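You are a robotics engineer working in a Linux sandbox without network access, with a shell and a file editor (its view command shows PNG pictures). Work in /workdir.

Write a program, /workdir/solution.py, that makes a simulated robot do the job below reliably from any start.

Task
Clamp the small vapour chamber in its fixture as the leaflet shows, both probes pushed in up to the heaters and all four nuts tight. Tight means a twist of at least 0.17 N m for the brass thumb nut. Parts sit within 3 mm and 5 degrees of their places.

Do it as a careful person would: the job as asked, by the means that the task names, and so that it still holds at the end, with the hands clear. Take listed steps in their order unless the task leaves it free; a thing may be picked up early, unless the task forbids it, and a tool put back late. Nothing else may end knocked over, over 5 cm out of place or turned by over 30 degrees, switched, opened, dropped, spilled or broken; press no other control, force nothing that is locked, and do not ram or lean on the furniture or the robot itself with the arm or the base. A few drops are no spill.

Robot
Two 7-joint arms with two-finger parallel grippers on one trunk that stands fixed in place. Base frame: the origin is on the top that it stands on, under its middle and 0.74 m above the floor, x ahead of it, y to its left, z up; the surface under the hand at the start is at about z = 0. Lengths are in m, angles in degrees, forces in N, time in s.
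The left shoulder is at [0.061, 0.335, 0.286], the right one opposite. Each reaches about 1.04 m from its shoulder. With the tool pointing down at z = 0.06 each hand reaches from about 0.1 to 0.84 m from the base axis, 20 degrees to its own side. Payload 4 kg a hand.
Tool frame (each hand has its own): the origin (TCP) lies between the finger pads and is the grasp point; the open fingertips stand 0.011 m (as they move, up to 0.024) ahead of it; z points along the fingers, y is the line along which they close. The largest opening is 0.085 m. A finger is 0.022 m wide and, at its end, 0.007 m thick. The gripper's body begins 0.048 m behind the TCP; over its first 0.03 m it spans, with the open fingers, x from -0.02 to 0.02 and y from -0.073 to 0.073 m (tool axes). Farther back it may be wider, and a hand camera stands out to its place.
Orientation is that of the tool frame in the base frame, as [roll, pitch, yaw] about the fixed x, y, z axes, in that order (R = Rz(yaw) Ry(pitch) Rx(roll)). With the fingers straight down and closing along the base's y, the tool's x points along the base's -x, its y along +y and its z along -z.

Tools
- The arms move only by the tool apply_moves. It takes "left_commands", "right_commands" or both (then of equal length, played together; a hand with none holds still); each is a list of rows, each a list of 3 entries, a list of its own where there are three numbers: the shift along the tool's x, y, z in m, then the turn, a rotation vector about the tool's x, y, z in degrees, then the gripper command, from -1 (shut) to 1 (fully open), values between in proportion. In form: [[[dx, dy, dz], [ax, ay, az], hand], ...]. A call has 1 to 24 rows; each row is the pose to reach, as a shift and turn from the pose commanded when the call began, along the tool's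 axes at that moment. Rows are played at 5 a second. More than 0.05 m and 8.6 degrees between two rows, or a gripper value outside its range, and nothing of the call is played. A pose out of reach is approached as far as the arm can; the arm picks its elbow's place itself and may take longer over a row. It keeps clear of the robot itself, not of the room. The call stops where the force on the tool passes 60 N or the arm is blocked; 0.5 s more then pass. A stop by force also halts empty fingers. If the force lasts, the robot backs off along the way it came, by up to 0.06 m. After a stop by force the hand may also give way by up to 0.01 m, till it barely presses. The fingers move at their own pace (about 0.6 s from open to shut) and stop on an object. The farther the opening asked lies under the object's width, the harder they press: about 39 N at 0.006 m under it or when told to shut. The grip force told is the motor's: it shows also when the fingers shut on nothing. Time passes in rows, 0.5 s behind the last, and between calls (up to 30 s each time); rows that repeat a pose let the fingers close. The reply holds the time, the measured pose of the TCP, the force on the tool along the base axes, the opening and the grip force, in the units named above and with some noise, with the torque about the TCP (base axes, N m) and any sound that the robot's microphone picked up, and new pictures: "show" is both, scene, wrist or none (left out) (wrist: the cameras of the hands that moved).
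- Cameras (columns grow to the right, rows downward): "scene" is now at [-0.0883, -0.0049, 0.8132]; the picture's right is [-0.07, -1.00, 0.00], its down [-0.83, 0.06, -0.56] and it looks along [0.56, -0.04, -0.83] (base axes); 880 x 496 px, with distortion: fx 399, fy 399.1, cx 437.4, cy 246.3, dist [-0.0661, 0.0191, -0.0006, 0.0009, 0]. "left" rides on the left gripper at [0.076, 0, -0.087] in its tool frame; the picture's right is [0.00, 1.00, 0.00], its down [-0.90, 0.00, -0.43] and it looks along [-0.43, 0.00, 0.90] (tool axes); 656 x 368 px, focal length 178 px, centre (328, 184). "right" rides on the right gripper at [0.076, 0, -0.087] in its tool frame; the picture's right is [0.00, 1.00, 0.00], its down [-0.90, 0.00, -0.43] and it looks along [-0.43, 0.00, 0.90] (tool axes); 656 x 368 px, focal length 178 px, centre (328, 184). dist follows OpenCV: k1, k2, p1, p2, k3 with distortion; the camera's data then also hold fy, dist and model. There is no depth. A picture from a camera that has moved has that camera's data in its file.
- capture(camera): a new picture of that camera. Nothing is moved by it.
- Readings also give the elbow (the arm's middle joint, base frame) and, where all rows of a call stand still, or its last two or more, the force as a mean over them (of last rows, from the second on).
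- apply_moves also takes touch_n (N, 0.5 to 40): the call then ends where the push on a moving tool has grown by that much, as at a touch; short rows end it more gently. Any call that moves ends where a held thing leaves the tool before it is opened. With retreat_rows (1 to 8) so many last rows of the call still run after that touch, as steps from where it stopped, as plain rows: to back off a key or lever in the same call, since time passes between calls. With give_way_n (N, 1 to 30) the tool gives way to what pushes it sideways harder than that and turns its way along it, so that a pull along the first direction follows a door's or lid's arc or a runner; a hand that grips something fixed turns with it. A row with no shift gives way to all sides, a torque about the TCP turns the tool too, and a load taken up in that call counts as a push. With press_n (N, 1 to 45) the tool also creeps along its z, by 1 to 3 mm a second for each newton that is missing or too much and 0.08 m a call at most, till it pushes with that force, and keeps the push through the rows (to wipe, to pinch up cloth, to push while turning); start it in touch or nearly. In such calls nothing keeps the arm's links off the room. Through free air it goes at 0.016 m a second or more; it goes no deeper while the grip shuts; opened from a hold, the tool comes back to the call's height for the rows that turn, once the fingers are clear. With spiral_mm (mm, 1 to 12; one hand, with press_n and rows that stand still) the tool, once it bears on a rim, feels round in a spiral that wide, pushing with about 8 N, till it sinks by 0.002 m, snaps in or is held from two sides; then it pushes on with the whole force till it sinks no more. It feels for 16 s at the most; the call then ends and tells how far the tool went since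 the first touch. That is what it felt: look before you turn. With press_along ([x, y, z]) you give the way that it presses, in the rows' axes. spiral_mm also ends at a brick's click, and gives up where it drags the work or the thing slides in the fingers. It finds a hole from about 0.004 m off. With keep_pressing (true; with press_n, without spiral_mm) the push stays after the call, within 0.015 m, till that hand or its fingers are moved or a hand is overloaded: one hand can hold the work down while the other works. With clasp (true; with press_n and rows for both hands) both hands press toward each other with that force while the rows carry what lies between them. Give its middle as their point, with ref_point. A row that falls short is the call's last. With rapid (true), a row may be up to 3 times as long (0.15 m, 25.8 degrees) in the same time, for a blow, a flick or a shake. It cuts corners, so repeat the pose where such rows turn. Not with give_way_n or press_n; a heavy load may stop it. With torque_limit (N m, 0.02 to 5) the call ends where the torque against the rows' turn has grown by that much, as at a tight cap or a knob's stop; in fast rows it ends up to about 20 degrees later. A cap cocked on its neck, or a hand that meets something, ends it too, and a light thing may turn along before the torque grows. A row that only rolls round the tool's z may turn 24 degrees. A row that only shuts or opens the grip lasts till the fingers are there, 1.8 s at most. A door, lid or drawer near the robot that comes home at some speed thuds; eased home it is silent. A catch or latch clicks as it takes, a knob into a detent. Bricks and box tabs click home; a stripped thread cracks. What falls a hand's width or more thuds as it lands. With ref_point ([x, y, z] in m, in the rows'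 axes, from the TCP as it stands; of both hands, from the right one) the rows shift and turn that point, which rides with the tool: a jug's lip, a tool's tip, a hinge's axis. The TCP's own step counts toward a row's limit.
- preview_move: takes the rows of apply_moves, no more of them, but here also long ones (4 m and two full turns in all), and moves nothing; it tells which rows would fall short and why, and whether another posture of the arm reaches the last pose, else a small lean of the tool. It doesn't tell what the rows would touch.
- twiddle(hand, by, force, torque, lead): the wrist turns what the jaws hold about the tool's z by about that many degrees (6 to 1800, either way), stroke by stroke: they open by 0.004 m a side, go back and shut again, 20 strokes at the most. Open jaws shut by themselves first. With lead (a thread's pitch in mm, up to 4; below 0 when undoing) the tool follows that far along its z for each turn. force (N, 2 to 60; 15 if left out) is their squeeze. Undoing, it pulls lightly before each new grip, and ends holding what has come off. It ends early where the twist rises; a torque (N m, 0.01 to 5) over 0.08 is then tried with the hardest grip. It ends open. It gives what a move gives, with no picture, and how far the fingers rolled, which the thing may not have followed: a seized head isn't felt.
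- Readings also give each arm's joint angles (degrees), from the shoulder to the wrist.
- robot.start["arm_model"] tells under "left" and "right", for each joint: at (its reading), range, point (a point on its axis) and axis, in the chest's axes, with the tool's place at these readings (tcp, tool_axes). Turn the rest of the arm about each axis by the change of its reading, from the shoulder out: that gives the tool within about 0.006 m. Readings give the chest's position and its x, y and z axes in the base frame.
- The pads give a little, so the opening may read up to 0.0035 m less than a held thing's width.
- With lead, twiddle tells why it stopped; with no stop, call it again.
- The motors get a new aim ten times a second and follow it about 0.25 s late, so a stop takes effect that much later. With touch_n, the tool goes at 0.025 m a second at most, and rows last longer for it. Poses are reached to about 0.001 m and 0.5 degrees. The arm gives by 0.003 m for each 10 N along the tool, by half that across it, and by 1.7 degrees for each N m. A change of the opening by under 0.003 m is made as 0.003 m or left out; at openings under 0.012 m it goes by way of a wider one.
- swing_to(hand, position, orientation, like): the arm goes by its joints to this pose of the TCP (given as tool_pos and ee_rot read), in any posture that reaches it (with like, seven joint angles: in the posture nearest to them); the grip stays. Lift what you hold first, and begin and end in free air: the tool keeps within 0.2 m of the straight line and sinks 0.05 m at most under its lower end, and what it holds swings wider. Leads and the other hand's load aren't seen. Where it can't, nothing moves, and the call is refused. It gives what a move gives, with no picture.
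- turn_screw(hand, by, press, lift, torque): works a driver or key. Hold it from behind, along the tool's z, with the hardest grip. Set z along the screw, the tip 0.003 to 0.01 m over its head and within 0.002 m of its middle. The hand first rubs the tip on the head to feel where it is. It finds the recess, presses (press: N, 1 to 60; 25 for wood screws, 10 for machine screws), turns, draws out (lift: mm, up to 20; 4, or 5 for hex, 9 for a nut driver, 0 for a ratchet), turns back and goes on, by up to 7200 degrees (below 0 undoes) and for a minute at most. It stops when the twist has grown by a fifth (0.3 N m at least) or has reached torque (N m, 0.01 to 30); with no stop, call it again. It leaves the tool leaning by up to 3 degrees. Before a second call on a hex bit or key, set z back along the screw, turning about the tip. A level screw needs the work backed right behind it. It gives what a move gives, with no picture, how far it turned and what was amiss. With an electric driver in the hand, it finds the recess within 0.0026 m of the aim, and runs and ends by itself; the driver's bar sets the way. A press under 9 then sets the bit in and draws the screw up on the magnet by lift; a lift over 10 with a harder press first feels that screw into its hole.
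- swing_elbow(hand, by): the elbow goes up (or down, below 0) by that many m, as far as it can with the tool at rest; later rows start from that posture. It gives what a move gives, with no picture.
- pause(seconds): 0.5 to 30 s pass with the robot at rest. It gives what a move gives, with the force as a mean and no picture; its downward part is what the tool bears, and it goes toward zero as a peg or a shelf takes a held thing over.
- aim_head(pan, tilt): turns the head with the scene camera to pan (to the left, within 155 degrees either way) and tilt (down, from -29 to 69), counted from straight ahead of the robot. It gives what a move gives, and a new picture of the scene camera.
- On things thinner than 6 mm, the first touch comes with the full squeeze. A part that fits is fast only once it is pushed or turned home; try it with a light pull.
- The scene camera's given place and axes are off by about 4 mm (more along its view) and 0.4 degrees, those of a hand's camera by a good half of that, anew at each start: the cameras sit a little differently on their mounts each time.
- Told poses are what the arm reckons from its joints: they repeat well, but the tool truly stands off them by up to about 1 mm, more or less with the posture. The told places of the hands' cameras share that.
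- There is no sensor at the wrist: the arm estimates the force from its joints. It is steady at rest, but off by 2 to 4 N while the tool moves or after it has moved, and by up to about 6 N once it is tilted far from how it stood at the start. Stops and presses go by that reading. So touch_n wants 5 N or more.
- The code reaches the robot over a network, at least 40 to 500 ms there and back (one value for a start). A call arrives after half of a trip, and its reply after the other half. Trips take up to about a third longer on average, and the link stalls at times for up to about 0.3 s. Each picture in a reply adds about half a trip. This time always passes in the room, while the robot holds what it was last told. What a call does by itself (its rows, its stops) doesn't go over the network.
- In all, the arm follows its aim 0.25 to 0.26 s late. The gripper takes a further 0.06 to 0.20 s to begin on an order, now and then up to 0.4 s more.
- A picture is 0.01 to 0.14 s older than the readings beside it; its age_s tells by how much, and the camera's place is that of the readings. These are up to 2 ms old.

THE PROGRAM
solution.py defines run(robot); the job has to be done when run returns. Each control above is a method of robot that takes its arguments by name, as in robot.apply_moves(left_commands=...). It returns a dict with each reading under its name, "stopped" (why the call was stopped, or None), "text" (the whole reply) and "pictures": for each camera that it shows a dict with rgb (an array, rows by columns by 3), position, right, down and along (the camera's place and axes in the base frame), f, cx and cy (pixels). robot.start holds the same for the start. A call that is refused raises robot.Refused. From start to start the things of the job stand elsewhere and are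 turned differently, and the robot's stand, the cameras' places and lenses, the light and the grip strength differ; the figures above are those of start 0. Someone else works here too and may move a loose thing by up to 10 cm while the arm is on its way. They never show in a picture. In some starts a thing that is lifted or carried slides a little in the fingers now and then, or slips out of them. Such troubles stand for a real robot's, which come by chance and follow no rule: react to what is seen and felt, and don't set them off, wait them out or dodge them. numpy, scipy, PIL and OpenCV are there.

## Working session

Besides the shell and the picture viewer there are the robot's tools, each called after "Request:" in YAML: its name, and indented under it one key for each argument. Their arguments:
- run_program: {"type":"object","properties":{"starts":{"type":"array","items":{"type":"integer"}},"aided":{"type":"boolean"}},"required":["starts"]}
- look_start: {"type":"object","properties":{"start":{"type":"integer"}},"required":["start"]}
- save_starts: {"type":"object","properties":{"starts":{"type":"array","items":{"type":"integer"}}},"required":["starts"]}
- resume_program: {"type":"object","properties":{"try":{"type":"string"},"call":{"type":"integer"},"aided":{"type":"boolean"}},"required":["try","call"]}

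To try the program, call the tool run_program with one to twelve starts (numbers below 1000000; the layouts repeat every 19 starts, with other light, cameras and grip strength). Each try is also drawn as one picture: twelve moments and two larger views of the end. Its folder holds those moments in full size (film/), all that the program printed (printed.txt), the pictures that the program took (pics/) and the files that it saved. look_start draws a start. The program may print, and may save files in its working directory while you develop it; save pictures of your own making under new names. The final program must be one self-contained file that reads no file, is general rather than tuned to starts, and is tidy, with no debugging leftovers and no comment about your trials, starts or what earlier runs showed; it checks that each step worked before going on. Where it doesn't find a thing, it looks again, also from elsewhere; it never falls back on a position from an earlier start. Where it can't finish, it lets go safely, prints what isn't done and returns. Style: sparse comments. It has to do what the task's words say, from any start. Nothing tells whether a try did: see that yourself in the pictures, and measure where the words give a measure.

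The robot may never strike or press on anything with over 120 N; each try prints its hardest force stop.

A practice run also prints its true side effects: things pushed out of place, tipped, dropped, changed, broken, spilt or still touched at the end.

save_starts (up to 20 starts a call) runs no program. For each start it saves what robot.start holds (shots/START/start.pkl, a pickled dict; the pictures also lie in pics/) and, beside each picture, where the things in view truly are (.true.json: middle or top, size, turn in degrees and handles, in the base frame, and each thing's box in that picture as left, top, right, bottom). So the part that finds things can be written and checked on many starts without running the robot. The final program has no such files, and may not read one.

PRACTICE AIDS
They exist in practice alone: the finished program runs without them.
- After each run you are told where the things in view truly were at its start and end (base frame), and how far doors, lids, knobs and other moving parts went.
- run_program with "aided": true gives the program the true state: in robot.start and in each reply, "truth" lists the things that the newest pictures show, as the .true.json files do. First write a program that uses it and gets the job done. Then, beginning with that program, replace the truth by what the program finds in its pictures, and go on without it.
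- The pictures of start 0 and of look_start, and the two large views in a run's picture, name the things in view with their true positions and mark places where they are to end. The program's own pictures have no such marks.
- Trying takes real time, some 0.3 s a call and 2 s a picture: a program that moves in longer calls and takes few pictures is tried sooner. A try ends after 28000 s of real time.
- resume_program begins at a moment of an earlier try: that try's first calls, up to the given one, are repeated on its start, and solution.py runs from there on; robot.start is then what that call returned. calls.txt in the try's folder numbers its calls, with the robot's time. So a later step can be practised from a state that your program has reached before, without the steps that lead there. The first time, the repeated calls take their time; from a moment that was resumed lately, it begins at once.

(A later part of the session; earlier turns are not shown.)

Request:
run_program:
  starts: [317,450,410,458,413,439,494,469,446,484,428,404]
  aided: true

```text
start 317: the program ran to its end; ended at 2180 s after 820 calls; force stops 0; side effects: none; picture: runs/041_start317/film.png
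truly, at the start (base frame, m): heater cradle middle [0.326, -0.081, 0.009], turned -150.0 degrees; copper heater middle [0.115, 0.161, 0.012], turned 18.0 degrees; thermocouple probe middle [0.632, 0.057, 0.008], turned 10.0 degrees; copper heater middle [0.379, 0.151, 0.012], turned 89.0 degrees; thermocouple probe middle [0.693, -0.094, 0.008], turned 134.0 degrees; small vapour chamber middle [0.265, 0.05, 0.01], turned 5.0 degrees; flanged heat sink middle [0.175, -0.175, 0.016], turned -122.0 degrees; spacer sleeve middle [0.799, 0.137, 0.013], turned 61.0 degrees; spacer sleeve middle [0.655, -0.021, 0.013], turned -80.0 degrees; spacer sleeve middle [0.534, 0.163, 0.013], turned -95.0 degrees; spacer sleeve middle [0.451, -0.186, 0.013], turned -116.0 degrees; brass thumb nut middle [0.459, 0.174, 0.009], turned 109.0 degrees; brass thumb nut middle [0.799, 0.003, 0.009], turned 68.0 degrees; brass thumb nut middle [0.822, 0.286, 0.009], turned 10.0 degrees; brass thumb nut middle [0.857, -0.125, 0.009], turned -34.0 degrees; test stack leaflet middle [0.433, 0.319, 0.133], turned 0.0 degrees
truly, at the end (base frame, m): heater cradle middle [0.49, 0.07, 0.021], turned 180.0 degrees; thermocouple probe middle [0.47, 0.021, 0.02], turned 0.0 degrees; thermocouple probe middle [0.51, 0.021, 0.02], turned 0.0 degrees; flanged heat sink middle [0.491, 0.07, 0.061], turned 0.0 degrees; spacer sleeve middle [0.552, 0.042, 0.066], turned 69.0 degrees; spacer sleeve middle [0.552, 0.097, 0.066], turned -79.0 degrees; spacer sleeve middle [0.428, 0.042, 0.066], turned -142.0 degrees; spacer sleeve middle [0.428, 0.098, 0.066], turned -102.0 degrees; brass thumb nut middle [0.428, 0.042, 0.088], turned 75.0 degrees; brass thumb nut middle [0.552, 0.098, 0.088],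 turned 59.0 degrees; brass thumb nut middle [0.428, 0.098, 0.088], turned -108.0 degrees; brass thumb nut middle [0.552, 0.042, 0.088], turned -44.0 degrees; wiring chart middle [0.49, 0.561, 0.133], turned 180.0 degrees; test stack leaflet middle [0.433, 0.319, 0.133], turned 0.0 degrees
Trying again: the fingers closed to 0 mm on the heater.
Trying again: the part has slipped out of the fingers.
The stack is built and clamped.

start 450: the program ran to its end; ended at 3287 s after 866 calls; force stops 0; side effects: none; picture: runs/041_start450/film.png
truly, at the start (base frame, m): heater cradle middle [0.326, -0.081, 0.009], turned -150.0 degrees; copper heater middle [0.115, 0.161, 0.012], turned 18.0 degrees; thermocouple probe middle [0.632, 0.057, 0.008], turned 10.0 degrees; copper heater middle [0.379, 0.151, 0.012], turned 89.0 degrees; thermocouple probe middle [0.693, -0.094, 0.008], turned 134.0 degrees; small vapour chamber middle [0.265, 0.05, 0.01], turned 5.0 degrees; flanged heat sink middle [0.175, -0.175, 0.016], turned -122.0 degrees; spacer sleeve middle [0.799, 0.137, 0.013], turned 61.0 degrees; spacer sleeve middle [0.655, -0.021, 0.013], turned -80.0 degrees; spacer sleeve middle [0.534, 0.163, 0.013], turned -95.0 degrees; spacer sleeve middle [0.451, -0.186, 0.013], turned -116.0 degrees; brass thumb nut middle [0.459, 0.174, 0.009], turned 109.0 degrees; brass thumb nut middle [0.799, 0.003, 0.009], turned 68.0 degrees; brass thumb nut middle [0.822, 0.286, 0.009], turned 10.0 degrees; brass thumb nut middle [0.857, -0.125, 0.009], turned -34.0 degrees; test stack leaflet middle [0.433, 0.319, 0.133], turned 0.0 degrees
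truly, at the end (base frame, m): heater cradle middle [0.49, 0.07, 0.021], turned 180.0 degrees; thermocouple probe middle [0.469, 0.021, 0.02], turned 0.0 degrees; thermocouple probe middle [0.509, 0.021, 0.02], turned 0.0 degrees; flanged heat sink middle [0.491, 0.069, 0.061], turned 0.0 degrees; spacer sleeve middle [0.552, 0.042, 0.066], turned 67.0 degrees; spacer sleeve middle [0.552, 0.097, 0.066], turned -80.0 degrees; spacer sleeve middle [0.429, 0.042, 0.066], turned -141.0 degrees; spacer sleeve middle [0.428, 0.098, 0.066], turned -103.0 degrees; brass thumb nut middle [0.428, 0.042, 0.088], turned 77.0 degrees; brass thumb nut middle [0.552, 0.098, 0.088], turned 70.0 degrees; brass thumb nut middle [0.428, 0.098, 0.088], turned -35.0 degrees; brass thumb nut middle [0.552, 0.042, 0.088], turned -30.0 degrees; wiring chart middle [0.49, 0.561, 0.133], turned 180.0 degrees; test stack leaflet middle [0.433, 0.319, 0.133], turned 0.0 degrees
Trying again: the fingers closed to 36 mm on the chamber.
The stack is built and clamped.

start 410: the program ran to its end; ended at 1852 s after 578 calls; force stops 0; side effects: none; picture: runs/041_start410/film.png
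truly, at the start (base frame, m): heater cradle middle [0.247, 0.201, 0.009], turned -150.0 degrees; copper heater middle [0.088, 0.077, 0.012], turned 49.0 degrees; thermocouple probe middle [0.162, 0.079, 0.008], turned 112.0 degrees; copper heater middle [0.347, 0.402, 0.012], turned 49.0 degrees; thermocouple probe middle [0.212, -0.106, 0.008], turned 115.0 degrees; small vapour chamber middle [0.359, 0.218, 0.012], turned -91.0 degrees; flanged heat sink middle [0.565, 0.358, 0.016], turned -36.0 degrees; spacer sleeve middle [0.331, -0.256, 0.013], turned 64.0 degrees; spacer sleeve middle [0.369, -0.338, 0.013], turned 150.0 degrees; spacer sleeve middle [0.461, -0.457, 0.013], turned 66.0 degrees; spacer sleeve middle [0.294, -0.286, 0.013], turned -128.0 degrees; brass thumb nut middle [0.339, -0.176, 0.009], turned -92.0 degrees; brass thumb nut middle [0.244, -0.202, 0.009], turned 180.0 degrees; brass thumb nut middle [0.168, -0.004, 0.009], turned -63.0 degrees; brass thumb nut middle [0.242, -0.262, 0.009], turned 117.0 degrees; test stack leaflet middle [0.544, -0.018, 0.133], turned -94.0 degrees
truly, at the end (base frame, m): heater cradle middle [0.37, 0.01, 0.021], turned -90.0 degrees; thermocouple probe middle [0.321, 0.031, 0.02], turned -90.0 degrees; thermocouple probe middle [0.321, -0.01, 0.02], turned -90.0 degrees; flanged heat sink middle [0.37, 0.01, 0.061], turned -90.0 degrees; spacer sleeve middle [0.342, 0.072, 0.066], turned 111.0 degrees; spacer sleeve middle [0.398, 0.072, 0.066], turned -163.0 degrees; spacer sleeve middle [0.342, -0.052, 0.066], turned 125.0 degrees; spacer sleeve middle [0.398, -0.051, 0.066], turned -38.0 degrees; brass thumb nut middle [0.398, -0.052, 0.088], turned -88.0 degrees; brass thumb nut middle [0.398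, 0.072, 0.088], turned -165.0 degrees; brass thumb nut middle [0.342, 0.072, 0.088], turned -95.0 degrees; brass thumb nut middle [0.342, -0.052, 0.088], turned 113.0 degrees
The stack is built and clamped.

start 458: the program ran to its end; ended at 1709 s after 554 calls; force stops 0; side effects: none; picture: runs/041_start458/film.png
truly, at the start (base frame, m): heater cradle middle [0.242, 0.247, 0.009], turned 53.0 degrees; copper heater middle [0.26, 0.403, 0.012], turned 146.0 degrees; thermocouple probe middle [0.33, -0.477, 0.008], turned -168.0 degrees; copper heater middle [0.391, 0.32, 0.012], turned 98.0 degrees; thermocouple probe middle [0.422, -0.263, 0.008], turned -156.0 degrees; small vapour chamber middle [0.432, 0.208, 0.002], turned -83.0 degrees; flanged heat sink middle [0.567, 0.413, 0.016], turned -71.0 degrees; spacer sleeve middle [0.258, -0.276, 0.013], turned 167.0 degrees; spacer sleeve middle [0.179, -0.325, 0.013], turned 114.0 degrees; spacer sleeve middle [0.226, -0.186, 0.013], turned -122.0 degrees; spacer sleeve middle [0.254, -0.328, 0.013], turned -73.0 degrees; brass thumb nut middle [0.45, -0.042, 0.009], turned -136.0 degrees; brass thumb nut middle [0.466, -0.172, 0.009], turned -126.0 degrees; brass thumb nut middle [0.229, -0.06, 0.009], turned -28.0 degrees; brass thumb nut middle [0.312, -0.26, 0.009], turned 155.0 degrees; test stack leaflet middle [0.601, 0.04, 0.133], turned -89.0 degrees
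truly, at the end (base frame, m): heater cradle middle [0.37, 0.01, 0.021], turned 90.0 degrees; thermocouple probe middle [0.321, -0.009, 0.02], turned -90.0 degrees; thermocouple probe middle [0.321, 0.031, 0.02], turned -90.0 degrees; flanged heat sink middle [0.37, 0.009, 0.061], turned -90.0 degrees; spacer sleeve middle [0.398, -0.052, 0.066], turned -150.0 degrees; spacer sleeve middle [0.342, -0.052, 0.066], turned 158.0 degrees; spacer sleeve middle [0.342, 0.072, 0.066], turned -92.0 degrees; spacer sleeve middle [0.398, 0.071, 0.066], turned 2.0 degrees; brass thumb nut middle [0.342, 0.072, 0.088], turned -158.0 degrees; brass thumb nut middle [0.398, -0.052, 0.088], turned -116.0 degrees; brass thumb nut middle [0.398, 0.072, 0.088], turned -47.0 degrees; brass thumb nut middle [0.342, -0.052, 0.088], turned 167.0 degrees
The stack is built and clamped.

start 413: the program ran to its end; ended at 1574 s after 547 calls; force stops 0; side effects: none; picture: runs/041_start413/film.png
truly, at the start (base frame, m): heater cradle middle [0.178, 0.163, 0.009], turned -177.0 degrees; copper heater middle [0.269, 0.471, 0.012], turned 93.0 degrees; thermocouple probe middle [0.269, -0.185, 0.008], turned 57.0 degrees; copper heater middle [0.44, 0.298, 0.012], turned 18.0 degrees; thermocouple probe middle [0.197, -0.08, 0.008], turned 174.0 degrees; small vapour chamber middle [0.326, 0.293, 0.002], turned -97.0 degrees; flanged heat sink middle [0.499, 0.471, 0.016], turned -118.0 degrees; spacer sleeve middle [0.451, 0.106, 0.013], turned -154.0 degrees; spacer sleeve middle [0.316, 0.202, 0.013], turned 34.0 degrees; spacer sleeve middle [0.366, -0.196, 0.013], turned -10.0 degrees; spacer sleeve middle [0.342, -0.138, 0.013], turned -127.0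 degrees; brass thumb nut middle [0.463, -0.263, 0.009], turned 149.0 degrees; brass thumb nut middle [0.432, -0.124, 0.009], turned 124.0 degrees; brass thumb nut middle [0.49, -0.349, 0.009], turned -58.0 degrees; brass thumb nut middle [0.331, -0.302, 0.009], turned 95.0 degrees; test stack leaflet middle [0.62, 0.075, 0.133], turned -89.0 degrees
truly, at the end (base frame, m): heater cradle middle [0.37, 0.06, 0.021], turned 90.0 degrees; thermocouple probe middle [0.321, 0.04, 0.02], turned -90.0 degrees; thermocouple probe middle [0.321, 0.081, 0.02], turned -91.0 degrees; flanged heat sink middle [0.37, 0.059, 0.061], turned 90.0 degrees; spacer sleeve middle [0.398, 0.122, 0.066], turned 114.0 degrees; spacer sleeve middle [0.342, 0.122, 0.066], turned 21.0 degrees; spacer sleeve middle [0.342, -0.002, 0.066], turned 20.0 degrees; spacer sleeve middle [0.398, -0.002, 0.066], turned -126.0 degrees; brass thumb nut middle [0.398, -0.002, 0.088], turned 162.0 degrees; brass thumb nut middle [0.342, 0.122, 0.088], turned 136.0 degrees; brass thumb nut middle [0.342, -0.002, 0.088], turned -29.0 degrees; brass thumb nut middle [0.398, 0.122, 0.088], turned 123.0 degrees
The stack is built and clamped.

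start 439: the program ran to its end; ended at 1936 s after 542 calls; force stops 0; side effects: none; picture: runs/041_start439/film.png
truly, at the start (base frame, m): heater cradle middle [0.242, 0.247, 0.009], turned 53.0 degrees; copper heater middle [0.26, 0.403, 0.012], turned 146.0 degrees; thermocouple probe middle [0.33, -0.477, 0.008], turned -168.0 degrees; copper heater middle [0.391, 0.32, 0.012], turned 98.0 degrees; thermocouple probe middle [0.422, -0.263, 0.008], turned -156.0 degrees; small vapour chamber middle [0.432, 0.208, 0.002], turned -83.0 degrees; flanged heat sink middle [0.567, 0.413, 0.016], turned -71.0 degrees; spacer sleeve middle [0.258, -0.276, 0.013], turned 167.0 degrees; spacer sleeve middle [0.179, -0.325, 0.013], turned 114.0 degrees; spacer sleeve middle [0.226, -0.186, 0.013], turned -122.0 degrees; spacer sleeve middle [0.254, -0.328, 0.013], turned -73.0 degrees; brass thumb nut middle [0.45, -0.042, 0.009], turned -136.0 degrees; brass thumb nut middle [0.466, -0.172, 0.009], turned -126.0 degrees; brass thumb nut middle [0.229, -0.06, 0.009], turned -28.0 degrees; brass thumb nut middle [0.312, -0.26, 0.009], turned 155.0 degrees; test stack leaflet middle [0.601, 0.04, 0.133], turned -89.0 degrees
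truly, at the end (base frame, m): heater cradle middle [0.37, 0.01, 0.021], turned 90.0 degrees; thermocouple probe middle [0.321, -0.01, 0.02], turned -90.0 degrees; thermocouple probe middle [0.321, 0.03, 0.02], turned -90.0 degrees; flanged heat sink middle [0.37, 0.009, 0.061], turned -90.0 degrees; spacer sleeve middle [0.398, -0.051, 0.066], turned -149.0 degrees; spacer sleeve middle [0.342, -0.052, 0.066], turned 143.0 degrees; spacer sleeve middle [0.341, 0.072, 0.066], turned -92.0 degrees; spacer sleeve middle [0.398, 0.072, 0.066], turned 2.0 degrees; brass thumb nut middle [0.342, 0.072, 0.088], turned -151.0 degrees; brass thumb nut middle [0.398, -0.052, 0.088], turned -111.0 degrees; brass thumb nut middle [0.398, 0.072, 0.088], turned -46.0 degrees; brass thumb nut middle [0.342, -0.052, 0.088], turned 173.0 degrees
The stack is built and clamped.

start 494: the program ran to its end; ended at 1972 s after 836 calls; force stops 0; side effects: none; picture: runs/041_start494/film.png
truly, at the start (base frame, m): heater cradle middle [0.624, 0.157, 0.009], turned -161.0 degrees; copper heater middle [0.693, -0.185, 0.012], turned 174.0 degrees; thermocouple probe middle [0.349, 0.038, 0.008], turned 49.0 degrees; copper heater middle [0.925, -0.048, 0.012], turned 72.0 degrees; thermocouple probe middle [0.192, -0.032, 0.008], turned -65.0 degrees; small vapour chamber middle [0.683, 0.009, 0.002], turned -152.0 degrees; flanged heat sink middle [0.788, -0.274, 0.016], turned -72.0 degrees; spacer sleeve middle [0.214, 0.123, 0.013], turned -36.0 degrees; spacer sleeve middle [0.211, 0.048, 0.013], turned -14.0 degrees; spacer sleeve middle [0.521, 0.115, 0.013], turned -80.0 degrees; spacer sleeve middle [0.395, 0.148, 0.013], turned -21.0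 degrees; brass thumb nut middle [0.162, -0.209, 0.009], turned 17.0 degrees; brass thumb nut middle [0.146, -0.107, 0.009], turned 130.0 degrees; brass thumb nut middle [0.231, -0.131, 0.009], turned -53.0 degrees; brass thumb nut middle [0.291, -0.108, 0.009], turned -14.0 degrees; test stack leaflet middle [0.42, -0.272, 0.133], turned 180.0 degrees
truly, at the end (base frame, m): thermocouple probe middle [0.531, -0.021, 0.02], turned -180.0 degrees; thermocouple probe middle [0.49, -0.021, 0.02], turned -180.0 degrees; flanged heat sink middle [0.511, -0.069, 0.061], turned 0.0 degrees; spacer sleeve middle [0.447, -0.042, 0.066], turned -66.0 degrees; spacer sleeve middle [0.572, -0.098, 0.066], turned -65.0 degrees; spacer sleeve middle [0.573, -0.042, 0.066], turned -96.0 degrees; spacer sleeve middle [0.448, -0.098, 0.066], turned -51.0 degrees; brass thumb nut middle [0.448, -0.042, 0.088], turned 4.0 degrees; brass thumb nut middle [0.572, -0.098, 0.088], turned 158.0 degrees; brass thumb nut middle [0.448, -0.098, 0.088], turned -81.0 degrees; brass thumb nut middle [0.572, -0.042, 0.088], turned -47.0 degrees; wiring chart middle [0.51, -0.561, 0.133], turned 0.0 degrees; test stack leaflet middle [0.42, -0.272, 0.133], turned 180.0 degrees
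Trying again: the fingers closed to 36 mm on the cradle.
Trying again: the part has slipped out of the fingers.
Trying again: the part has slipped out of the fingers.
The stack is built and clamped.

start 469: the program ran to its end; ended at 1930 s after 800 calls; force stops 0; side effects: none; picture: runs/041_start469/film.png
truly, at the start (base frame, m): heater cradle middle [0.326, -0.081, 0.009], turned -150.0 degrees; copper heater middle [0.115, 0.161, 0.012], turned 18.0 degrees; thermocouple probe middle [0.632, 0.057, 0.008], turned 10.0 degrees; copper heater middle [0.379, 0.151, 0.012], turned 89.0 degrees; thermocouple probe middle [0.693, -0.094, 0.008], turned 134.0 degrees; small vapour chamber middle [0.265, 0.05, 0.01], turned 5.0 degrees; flanged heat sink middle [0.175, -0.175, 0.016], turned -122.0 degrees; spacer sleeve middle [0.799, 0.137, 0.013], turned 61.0 degrees; spacer sleeve middle [0.655, -0.021, 0.013], turned -80.0 degrees; spacer sleeve middle [0.534, 0.163, 0.013], turned -95.0 degrees; spacer sleeve middle [0.451, -0.186, 0.013], turned -116.0 degrees; brass thumb nut middle [0.459, 0.174, 0.009], turned 109.0 degrees; brass thumb nut middle [0.799, 0.003, 0.009], turned 68.0 degrees; brass thumb nut middle [0.822, 0.286, 0.009], turned 10.0 degrees; brass thumb nut middle [0.857, -0.125, 0.009], turned -34.0 degrees; test stack leaflet middle [0.433, 0.319, 0.133], turned 0.0 degrees
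truly, at the end (base frame, m): heater cradle middle [0.49, 0.07, 0.021], turned 180.0 degrees; thermocouple probe middle [0.47, 0.021, 0.02], turned 0.0 degrees; thermocouple probe middle [0.51, 0.021, 0.02], turned 0.0 degrees; flanged heat sink middle [0.491, 0.069, 0.061], turned 0.0 degrees; spacer sleeve middle [0.552, 0.041, 0.066], turned 75.0 degrees; spacer sleeve middle [0.552, 0.097, 0.066], turned -80.0 degrees; spacer sleeve middle [0.429, 0.042, 0.066], turned -141.0 degrees; spacer sleeve middle [0.428, 0.097, 0.066], turned -102.0 degrees; brass thumb nut middle [0.428, 0.042, 0.088], turned 71.0 degrees; brass thumb nut middle [0.552, 0.098, 0.088], turned 56.0 degrees; brass thumb nut middle [0.428, 0.098, 0.088], turned -112.0 degrees; brass thumb nut middle [0.552, 0.042, 0.088], turned -37.0 degrees; wiring chart middle [0.49, 0.561, 0.133], turned 180.0 degrees; test stack leaflet middle [0.433, 0.319, 0.133], turned 0.0 degrees
Trying again: the fingers closed to 0 mm on the probe.
The stack is built and clamped.

start 446: the program ran to its end; ended at 1987 s after 784 calls; force stops 0; side effects: none; picture: runs/041_start446/film.png
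truly, at the start (base frame, m): heater cradle middle [0.9, 0.09, 0.009], turned 70.0 degrees; copper heater middle [0.724, -0.187, 0.012], turned -160.0 degrees; thermocouple probe middle [0.338, 0.128, 0.008], turned 18.0 degrees; copper heater middle [0.676, 0.107, 0.012], turned 100.0 degrees; thermocouple probe middle [0.058, -0.125, 0.008], turned 85.0 degrees; small vapour chamber middle [0.683, -0.005, 0.002], turned 150.0 degrees; flanged heat sink middle [0.833, -0.114, 0.016], turned 65.0 degrees; spacer sleeve middle [0.562, -0.16, 0.013], turned -123.0 degrees; spacer sleeve middle [0.171, -0.053, 0.013], turned -153.0 degrees; spacer sleeve middle [0.256, -0.067, 0.013], turned -178.0 degrees; spacer sleeve middle [0.128, -0.062, 0.013], turned 114.0 degrees; brass thumb nut middle [0.228, -0.116, 0.009], turned -96.0 degrees; brass thumb nut middle [0.43, 0.166, 0.009], turned -68.0 degrees; brass thumb nut middle [0.372, -0.068, 0.009], turned 101.0 degrees; brass thumb nut middle [0.391, 0.034, 0.009], turned -78.0 degrees; test stack leaflet middle [0.474, -0.304, 0.133], turned 177.0 degrees
truly, at the end (base frame, m): thermocouple probe middle [0.53, -0.021, 0.02], turned 180.0 degrees; thermocouple probe middle [0.49, -0.021, 0.02], turned 180.0 degrees; flanged heat sink middle [0.51, -0.071, 0.061], turned 0.0 degrees; spacer sleeve middle [0.572, -0.041, 0.066], turned -32.0 degrees; spacer sleeve middle [0.572, -0.098, 0.066], turned 177.0 degrees; spacer sleeve middle [0.449, -0.098, 0.066], turned 137.0 degrees; spacer sleeve middle [0.448, -0.042, 0.066], turned 69.0 degrees; brass thumb nut middle [0.448, -0.042, 0.088], turned -126.0 degrees; brass thumb nut middle [0.572, -0.098, 0.088], turned 179.0 degrees; brass thumb nut middle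 [0.572, -0.042, 0.088], turned 68.0 degrees; brass thumb nut middle [0.448, -0.098, 0.088], turned -94.0 degrees; wiring chart middle [0.51, -0.561, 0.133], turned 0.0 degrees; test stack leaflet middle [0.474, -0.304, 0.133], turned 177.0 degrees
The stack is built and clamped.

start 484: the program ran to its end; ended at 2882 s after 903 calls; force stops 0; side effects: none; picture: runs/041_start484/film.png
truly, at the start (base frame, m): heater cradle middle [0.9, 0.09, 0.009], turned 70.0 degrees; copper heater middle [0.724, -0.187, 0.012], turned -160.0 degrees; thermocouple probe middle [0.338, 0.128, 0.008], turned 18.0 degrees; copper heater middle [0.676, 0.107, 0.012], turned 100.0 degrees; thermocouple probe middle [0.058, -0.125, 0.008], turned 85.0 degrees; small vapour chamber middle [0.683, -0.005, 0.002], turned 150.0 degrees; flanged heat sink middle [0.833, -0.114, 0.016], turned 65.0 degrees; spacer sleeve middle [0.562, -0.16, 0.013], turned -123.0 degrees; spacer sleeve middle [0.171, -0.053, 0.013], turned -153.0 degrees; spacer sleeve middle [0.256, -0.067, 0.013], turned -178.0 degrees; spacer sleeve middle [0.128, -0.062, 0.013], turned 114.0 degrees; brass thumb nut middle [0.228, -0.116, 0.009], turned -96.0 degrees; brass thumb nut middle [0.43, 0.166, 0.009], turned -68.0 degrees; brass thumb nut middle [0.372, -0.068, 0.009], turned 101.0 degrees; brass thumb nut middle [0.391, 0.034, 0.009], turned -78.0 degrees; test stack leaflet middle [0.474, -0.304, 0.133], turned 177.0 degrees
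truly, at the end (base frame, m): thermocouple probe middle [0.53, -0.021, 0.02], turned 180.0 degrees; thermocouple probe middle [0.49, -0.021, 0.02], turned 180.0 degrees; flanged heat sink middle [0.509, -0.071, 0.061], turned 0.0 degrees; spacer sleeve middle [0.572, -0.042, 0.066], turned -32.0 degrees; spacer sleeve middle [0.572, -0.098, 0.066], turned 176.0 degrees; spacer sleeve middle [0.447, -0.098, 0.066], turned 137.0 degrees; spacer sleeve middle [0.448, -0.041, 0.066], turned 68.0 degrees; brass thumb nut middle [0.448, -0.042, 0.088], turned -123.0 degrees; brass thumb nut middle [0.572, -0.098, 0.088], turned -115.0 degrees; brass thumb nut middle [0.572, -0.042, 0.088], turned 69.0 degrees; brass thumb nut middle [0.448, -0.098, 0.088], turned -86.0 degrees; wiring chart middle [0.51, -0.561, 0.133], turned 0.0 degrees; test stack leaflet middle [0.474, -0.304, 0.133], turned 177.0 degrees
Trying again: the nut 3 does not get tight.
Trying again: the nut 4 does not get tight.
The stack is built and clamped.

start 428: the program ran to its end; ended at 1870 s after 661 calls; force stops 0; side effects: none; picture: runs/041_start428/film.png
truly, at the start (base frame, m): heater cradle middle [0.28, 0.326, 0.009], turned 166.0 degrees; copper heater middle [0.289, 0.162, 0.012], turned 28.0 degrees; thermocouple probe middle [0.42, 0.065, 0.008], turned 88.0 degrees; copper heater middle [0.138, 0.219, 0.012], turned -59.0 degrees; thermocouple probe middle [0.176, 0.05, 0.008], turned 168.0 degrees; small vapour chamber middle [0.354, 0.184, 0.011], turned -81.0 degrees; flanged heat sink middle [0.43, 0.341, 0.016], turned 11.0 degrees; spacer sleeve middle [0.465, -0.028, 0.013], turned -130.0 degrees; spacer sleeve middle [0.248, -0.358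, 0.013], turned 69.0 degrees; spacer sleeve middle [0.445, -0.334, 0.013], turned -114.0 degrees; spacer sleeve middle [0.315, -0.218, 0.013], turned -177.0 degrees; brass thumb nut middle [0.479, -0.121, 0.009], turned 35.0 degrees; brass thumb nut middle [0.237, -0.126, 0.009], turned -69.0 degrees; brass thumb nut middle [0.401, -0.175, 0.009], turned 157.0 degrees; brass thumb nut middle [0.328, -0.27, 0.009], turned -117.0 degrees; test stack leaflet middle [0.611, -0.003, 0.133], turned -90.0 degrees
truly, at the end (base frame, m): heater cradle middle [0.37, -0.04, 0.021], turned 90.0 degrees; thermocouple probe middle [0.321, -0.06, 0.02], turned -180.0 degrees; thermocouple probe middle [0.321, -0.02, 0.02], turned -90.0 degrees; flanged heat sink middle [0.371, -0.04, 0.061], turned -90.0 degrees; spacer sleeve middle [0.342, -0.102, 0.066], turned 157.0 degrees; spacer sleeve middle [0.398, 0.022, 0.066], turned 158.0 degrees; spacer sleeve middle [0.398, -0.103, 0.066], turned -83.0 degrees; spacer sleeve middle [0.342, 0.022, 0.066], turned -160.0 degrees; brass thumb nut middle [0.398, -0.102, 0.088], turned 24.0 degrees; brass thumb nut middle [0.398, 0.022, 0.088], turned -92.0 degrees; brass thumb nut middle [0.342, 0.022, 0.088], turned 171.0 degrees; brass thumb nut middle [0.342, -0.102, 0.088], turned -104.0 degrees
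Trying again: the part has slipped out of the fingers.
Trying again: the fingers closed to 36 mm on the chamber.
The stack is built and clamped.

start 404: the program ran to its end; ended at 2621 s after 610 calls; force stops 0; side effects: none; picture: runs/041_start404/film.png
truly, at the start (base frame, m): heater cradle middle [0.13, -0.027, 0.009], turned -60.0 degrees; copper heater middle [0.418, 0.216, 0.012], turned -102.0 degrees; thermocouple probe middle [0.199, 0.116, 0.008], turned 89.0 degrees; copper heater middle [0.086, 0.091, 0.012], turned 107.0 degrees; thermocouple probe middle [0.422, -0.053, 0.008], turned -26.0 degrees; small vapour chamber middle [0.419, 0.107, 0.002], turned -91.0 degrees; flanged heat sink middle [0.248, 0.339, 0.016], turned -135.0 degrees; spacer sleeve middle [0.351, -0.263, 0.013], turned -99.0 degrees; spacer sleeve middle [0.168, -0.375, 0.013], turned -10.0 degrees; spacer sleeve middle [0.319, -0.37, 0.013], turned -52.0 degrees; spacer sleeve middle [0.44, -0.423, 0.013], turned 117.0 degrees; brass thumb nut middle [0.152, -0.297, 0.009], turned 88.0 degrees; brass thumb nut middle [0.493, -0.433, 0.009], turned -121.0 degrees; brass thumb nut middle [0.179, -0.197, 0.009], turned 0.0 degrees; brass thumb nut middle [0.229, -0.358, 0.009], turned -4.0 degrees; test stack leaflet middle [0.568, -0.054, 0.133], turned -88.0 degrees
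truly, at the end (base frame, m): heater cradle middle [0.321, -0.089, 0.021], turned -90.0 degrees; thermocouple probe middle [0.271, -0.11, 0.02], turned -90.0 degrees; thermocouple probe middle [0.271, -0.07, 0.02], turned -90.0 degrees; flanged heat sink middle [0.32, -0.089, 0.061], turned -90.0 degrees; spacer sleeve middle [0.292, -0.027, 0.066], turned -56.0 degrees; spacer sleeve middle [0.292, -0.152, 0.066], turned 20.0 degrees; spacer sleeve middle [0.348, -0.152, 0.066], turned 71.0 degrees; spacer sleeve middle [0.348, -0.028, 0.066], turned -168.0 degrees; brass thumb nut middle [0.348, -0.028, 0.088], turned 86.0 degrees; brass thumb nut middle [0.292, -0.152, 0.088], turned -91.0 degrees; brass thumb nut middle [0.292, -0.028, 0.088], turned -2.0 degrees; brass thumb nut middle [0.348, -0.152, 0.088], turned -18.0 degrees
Trying again: the fingers closed to 0 mm on the sleeve.
The stack is built and clamped.
```

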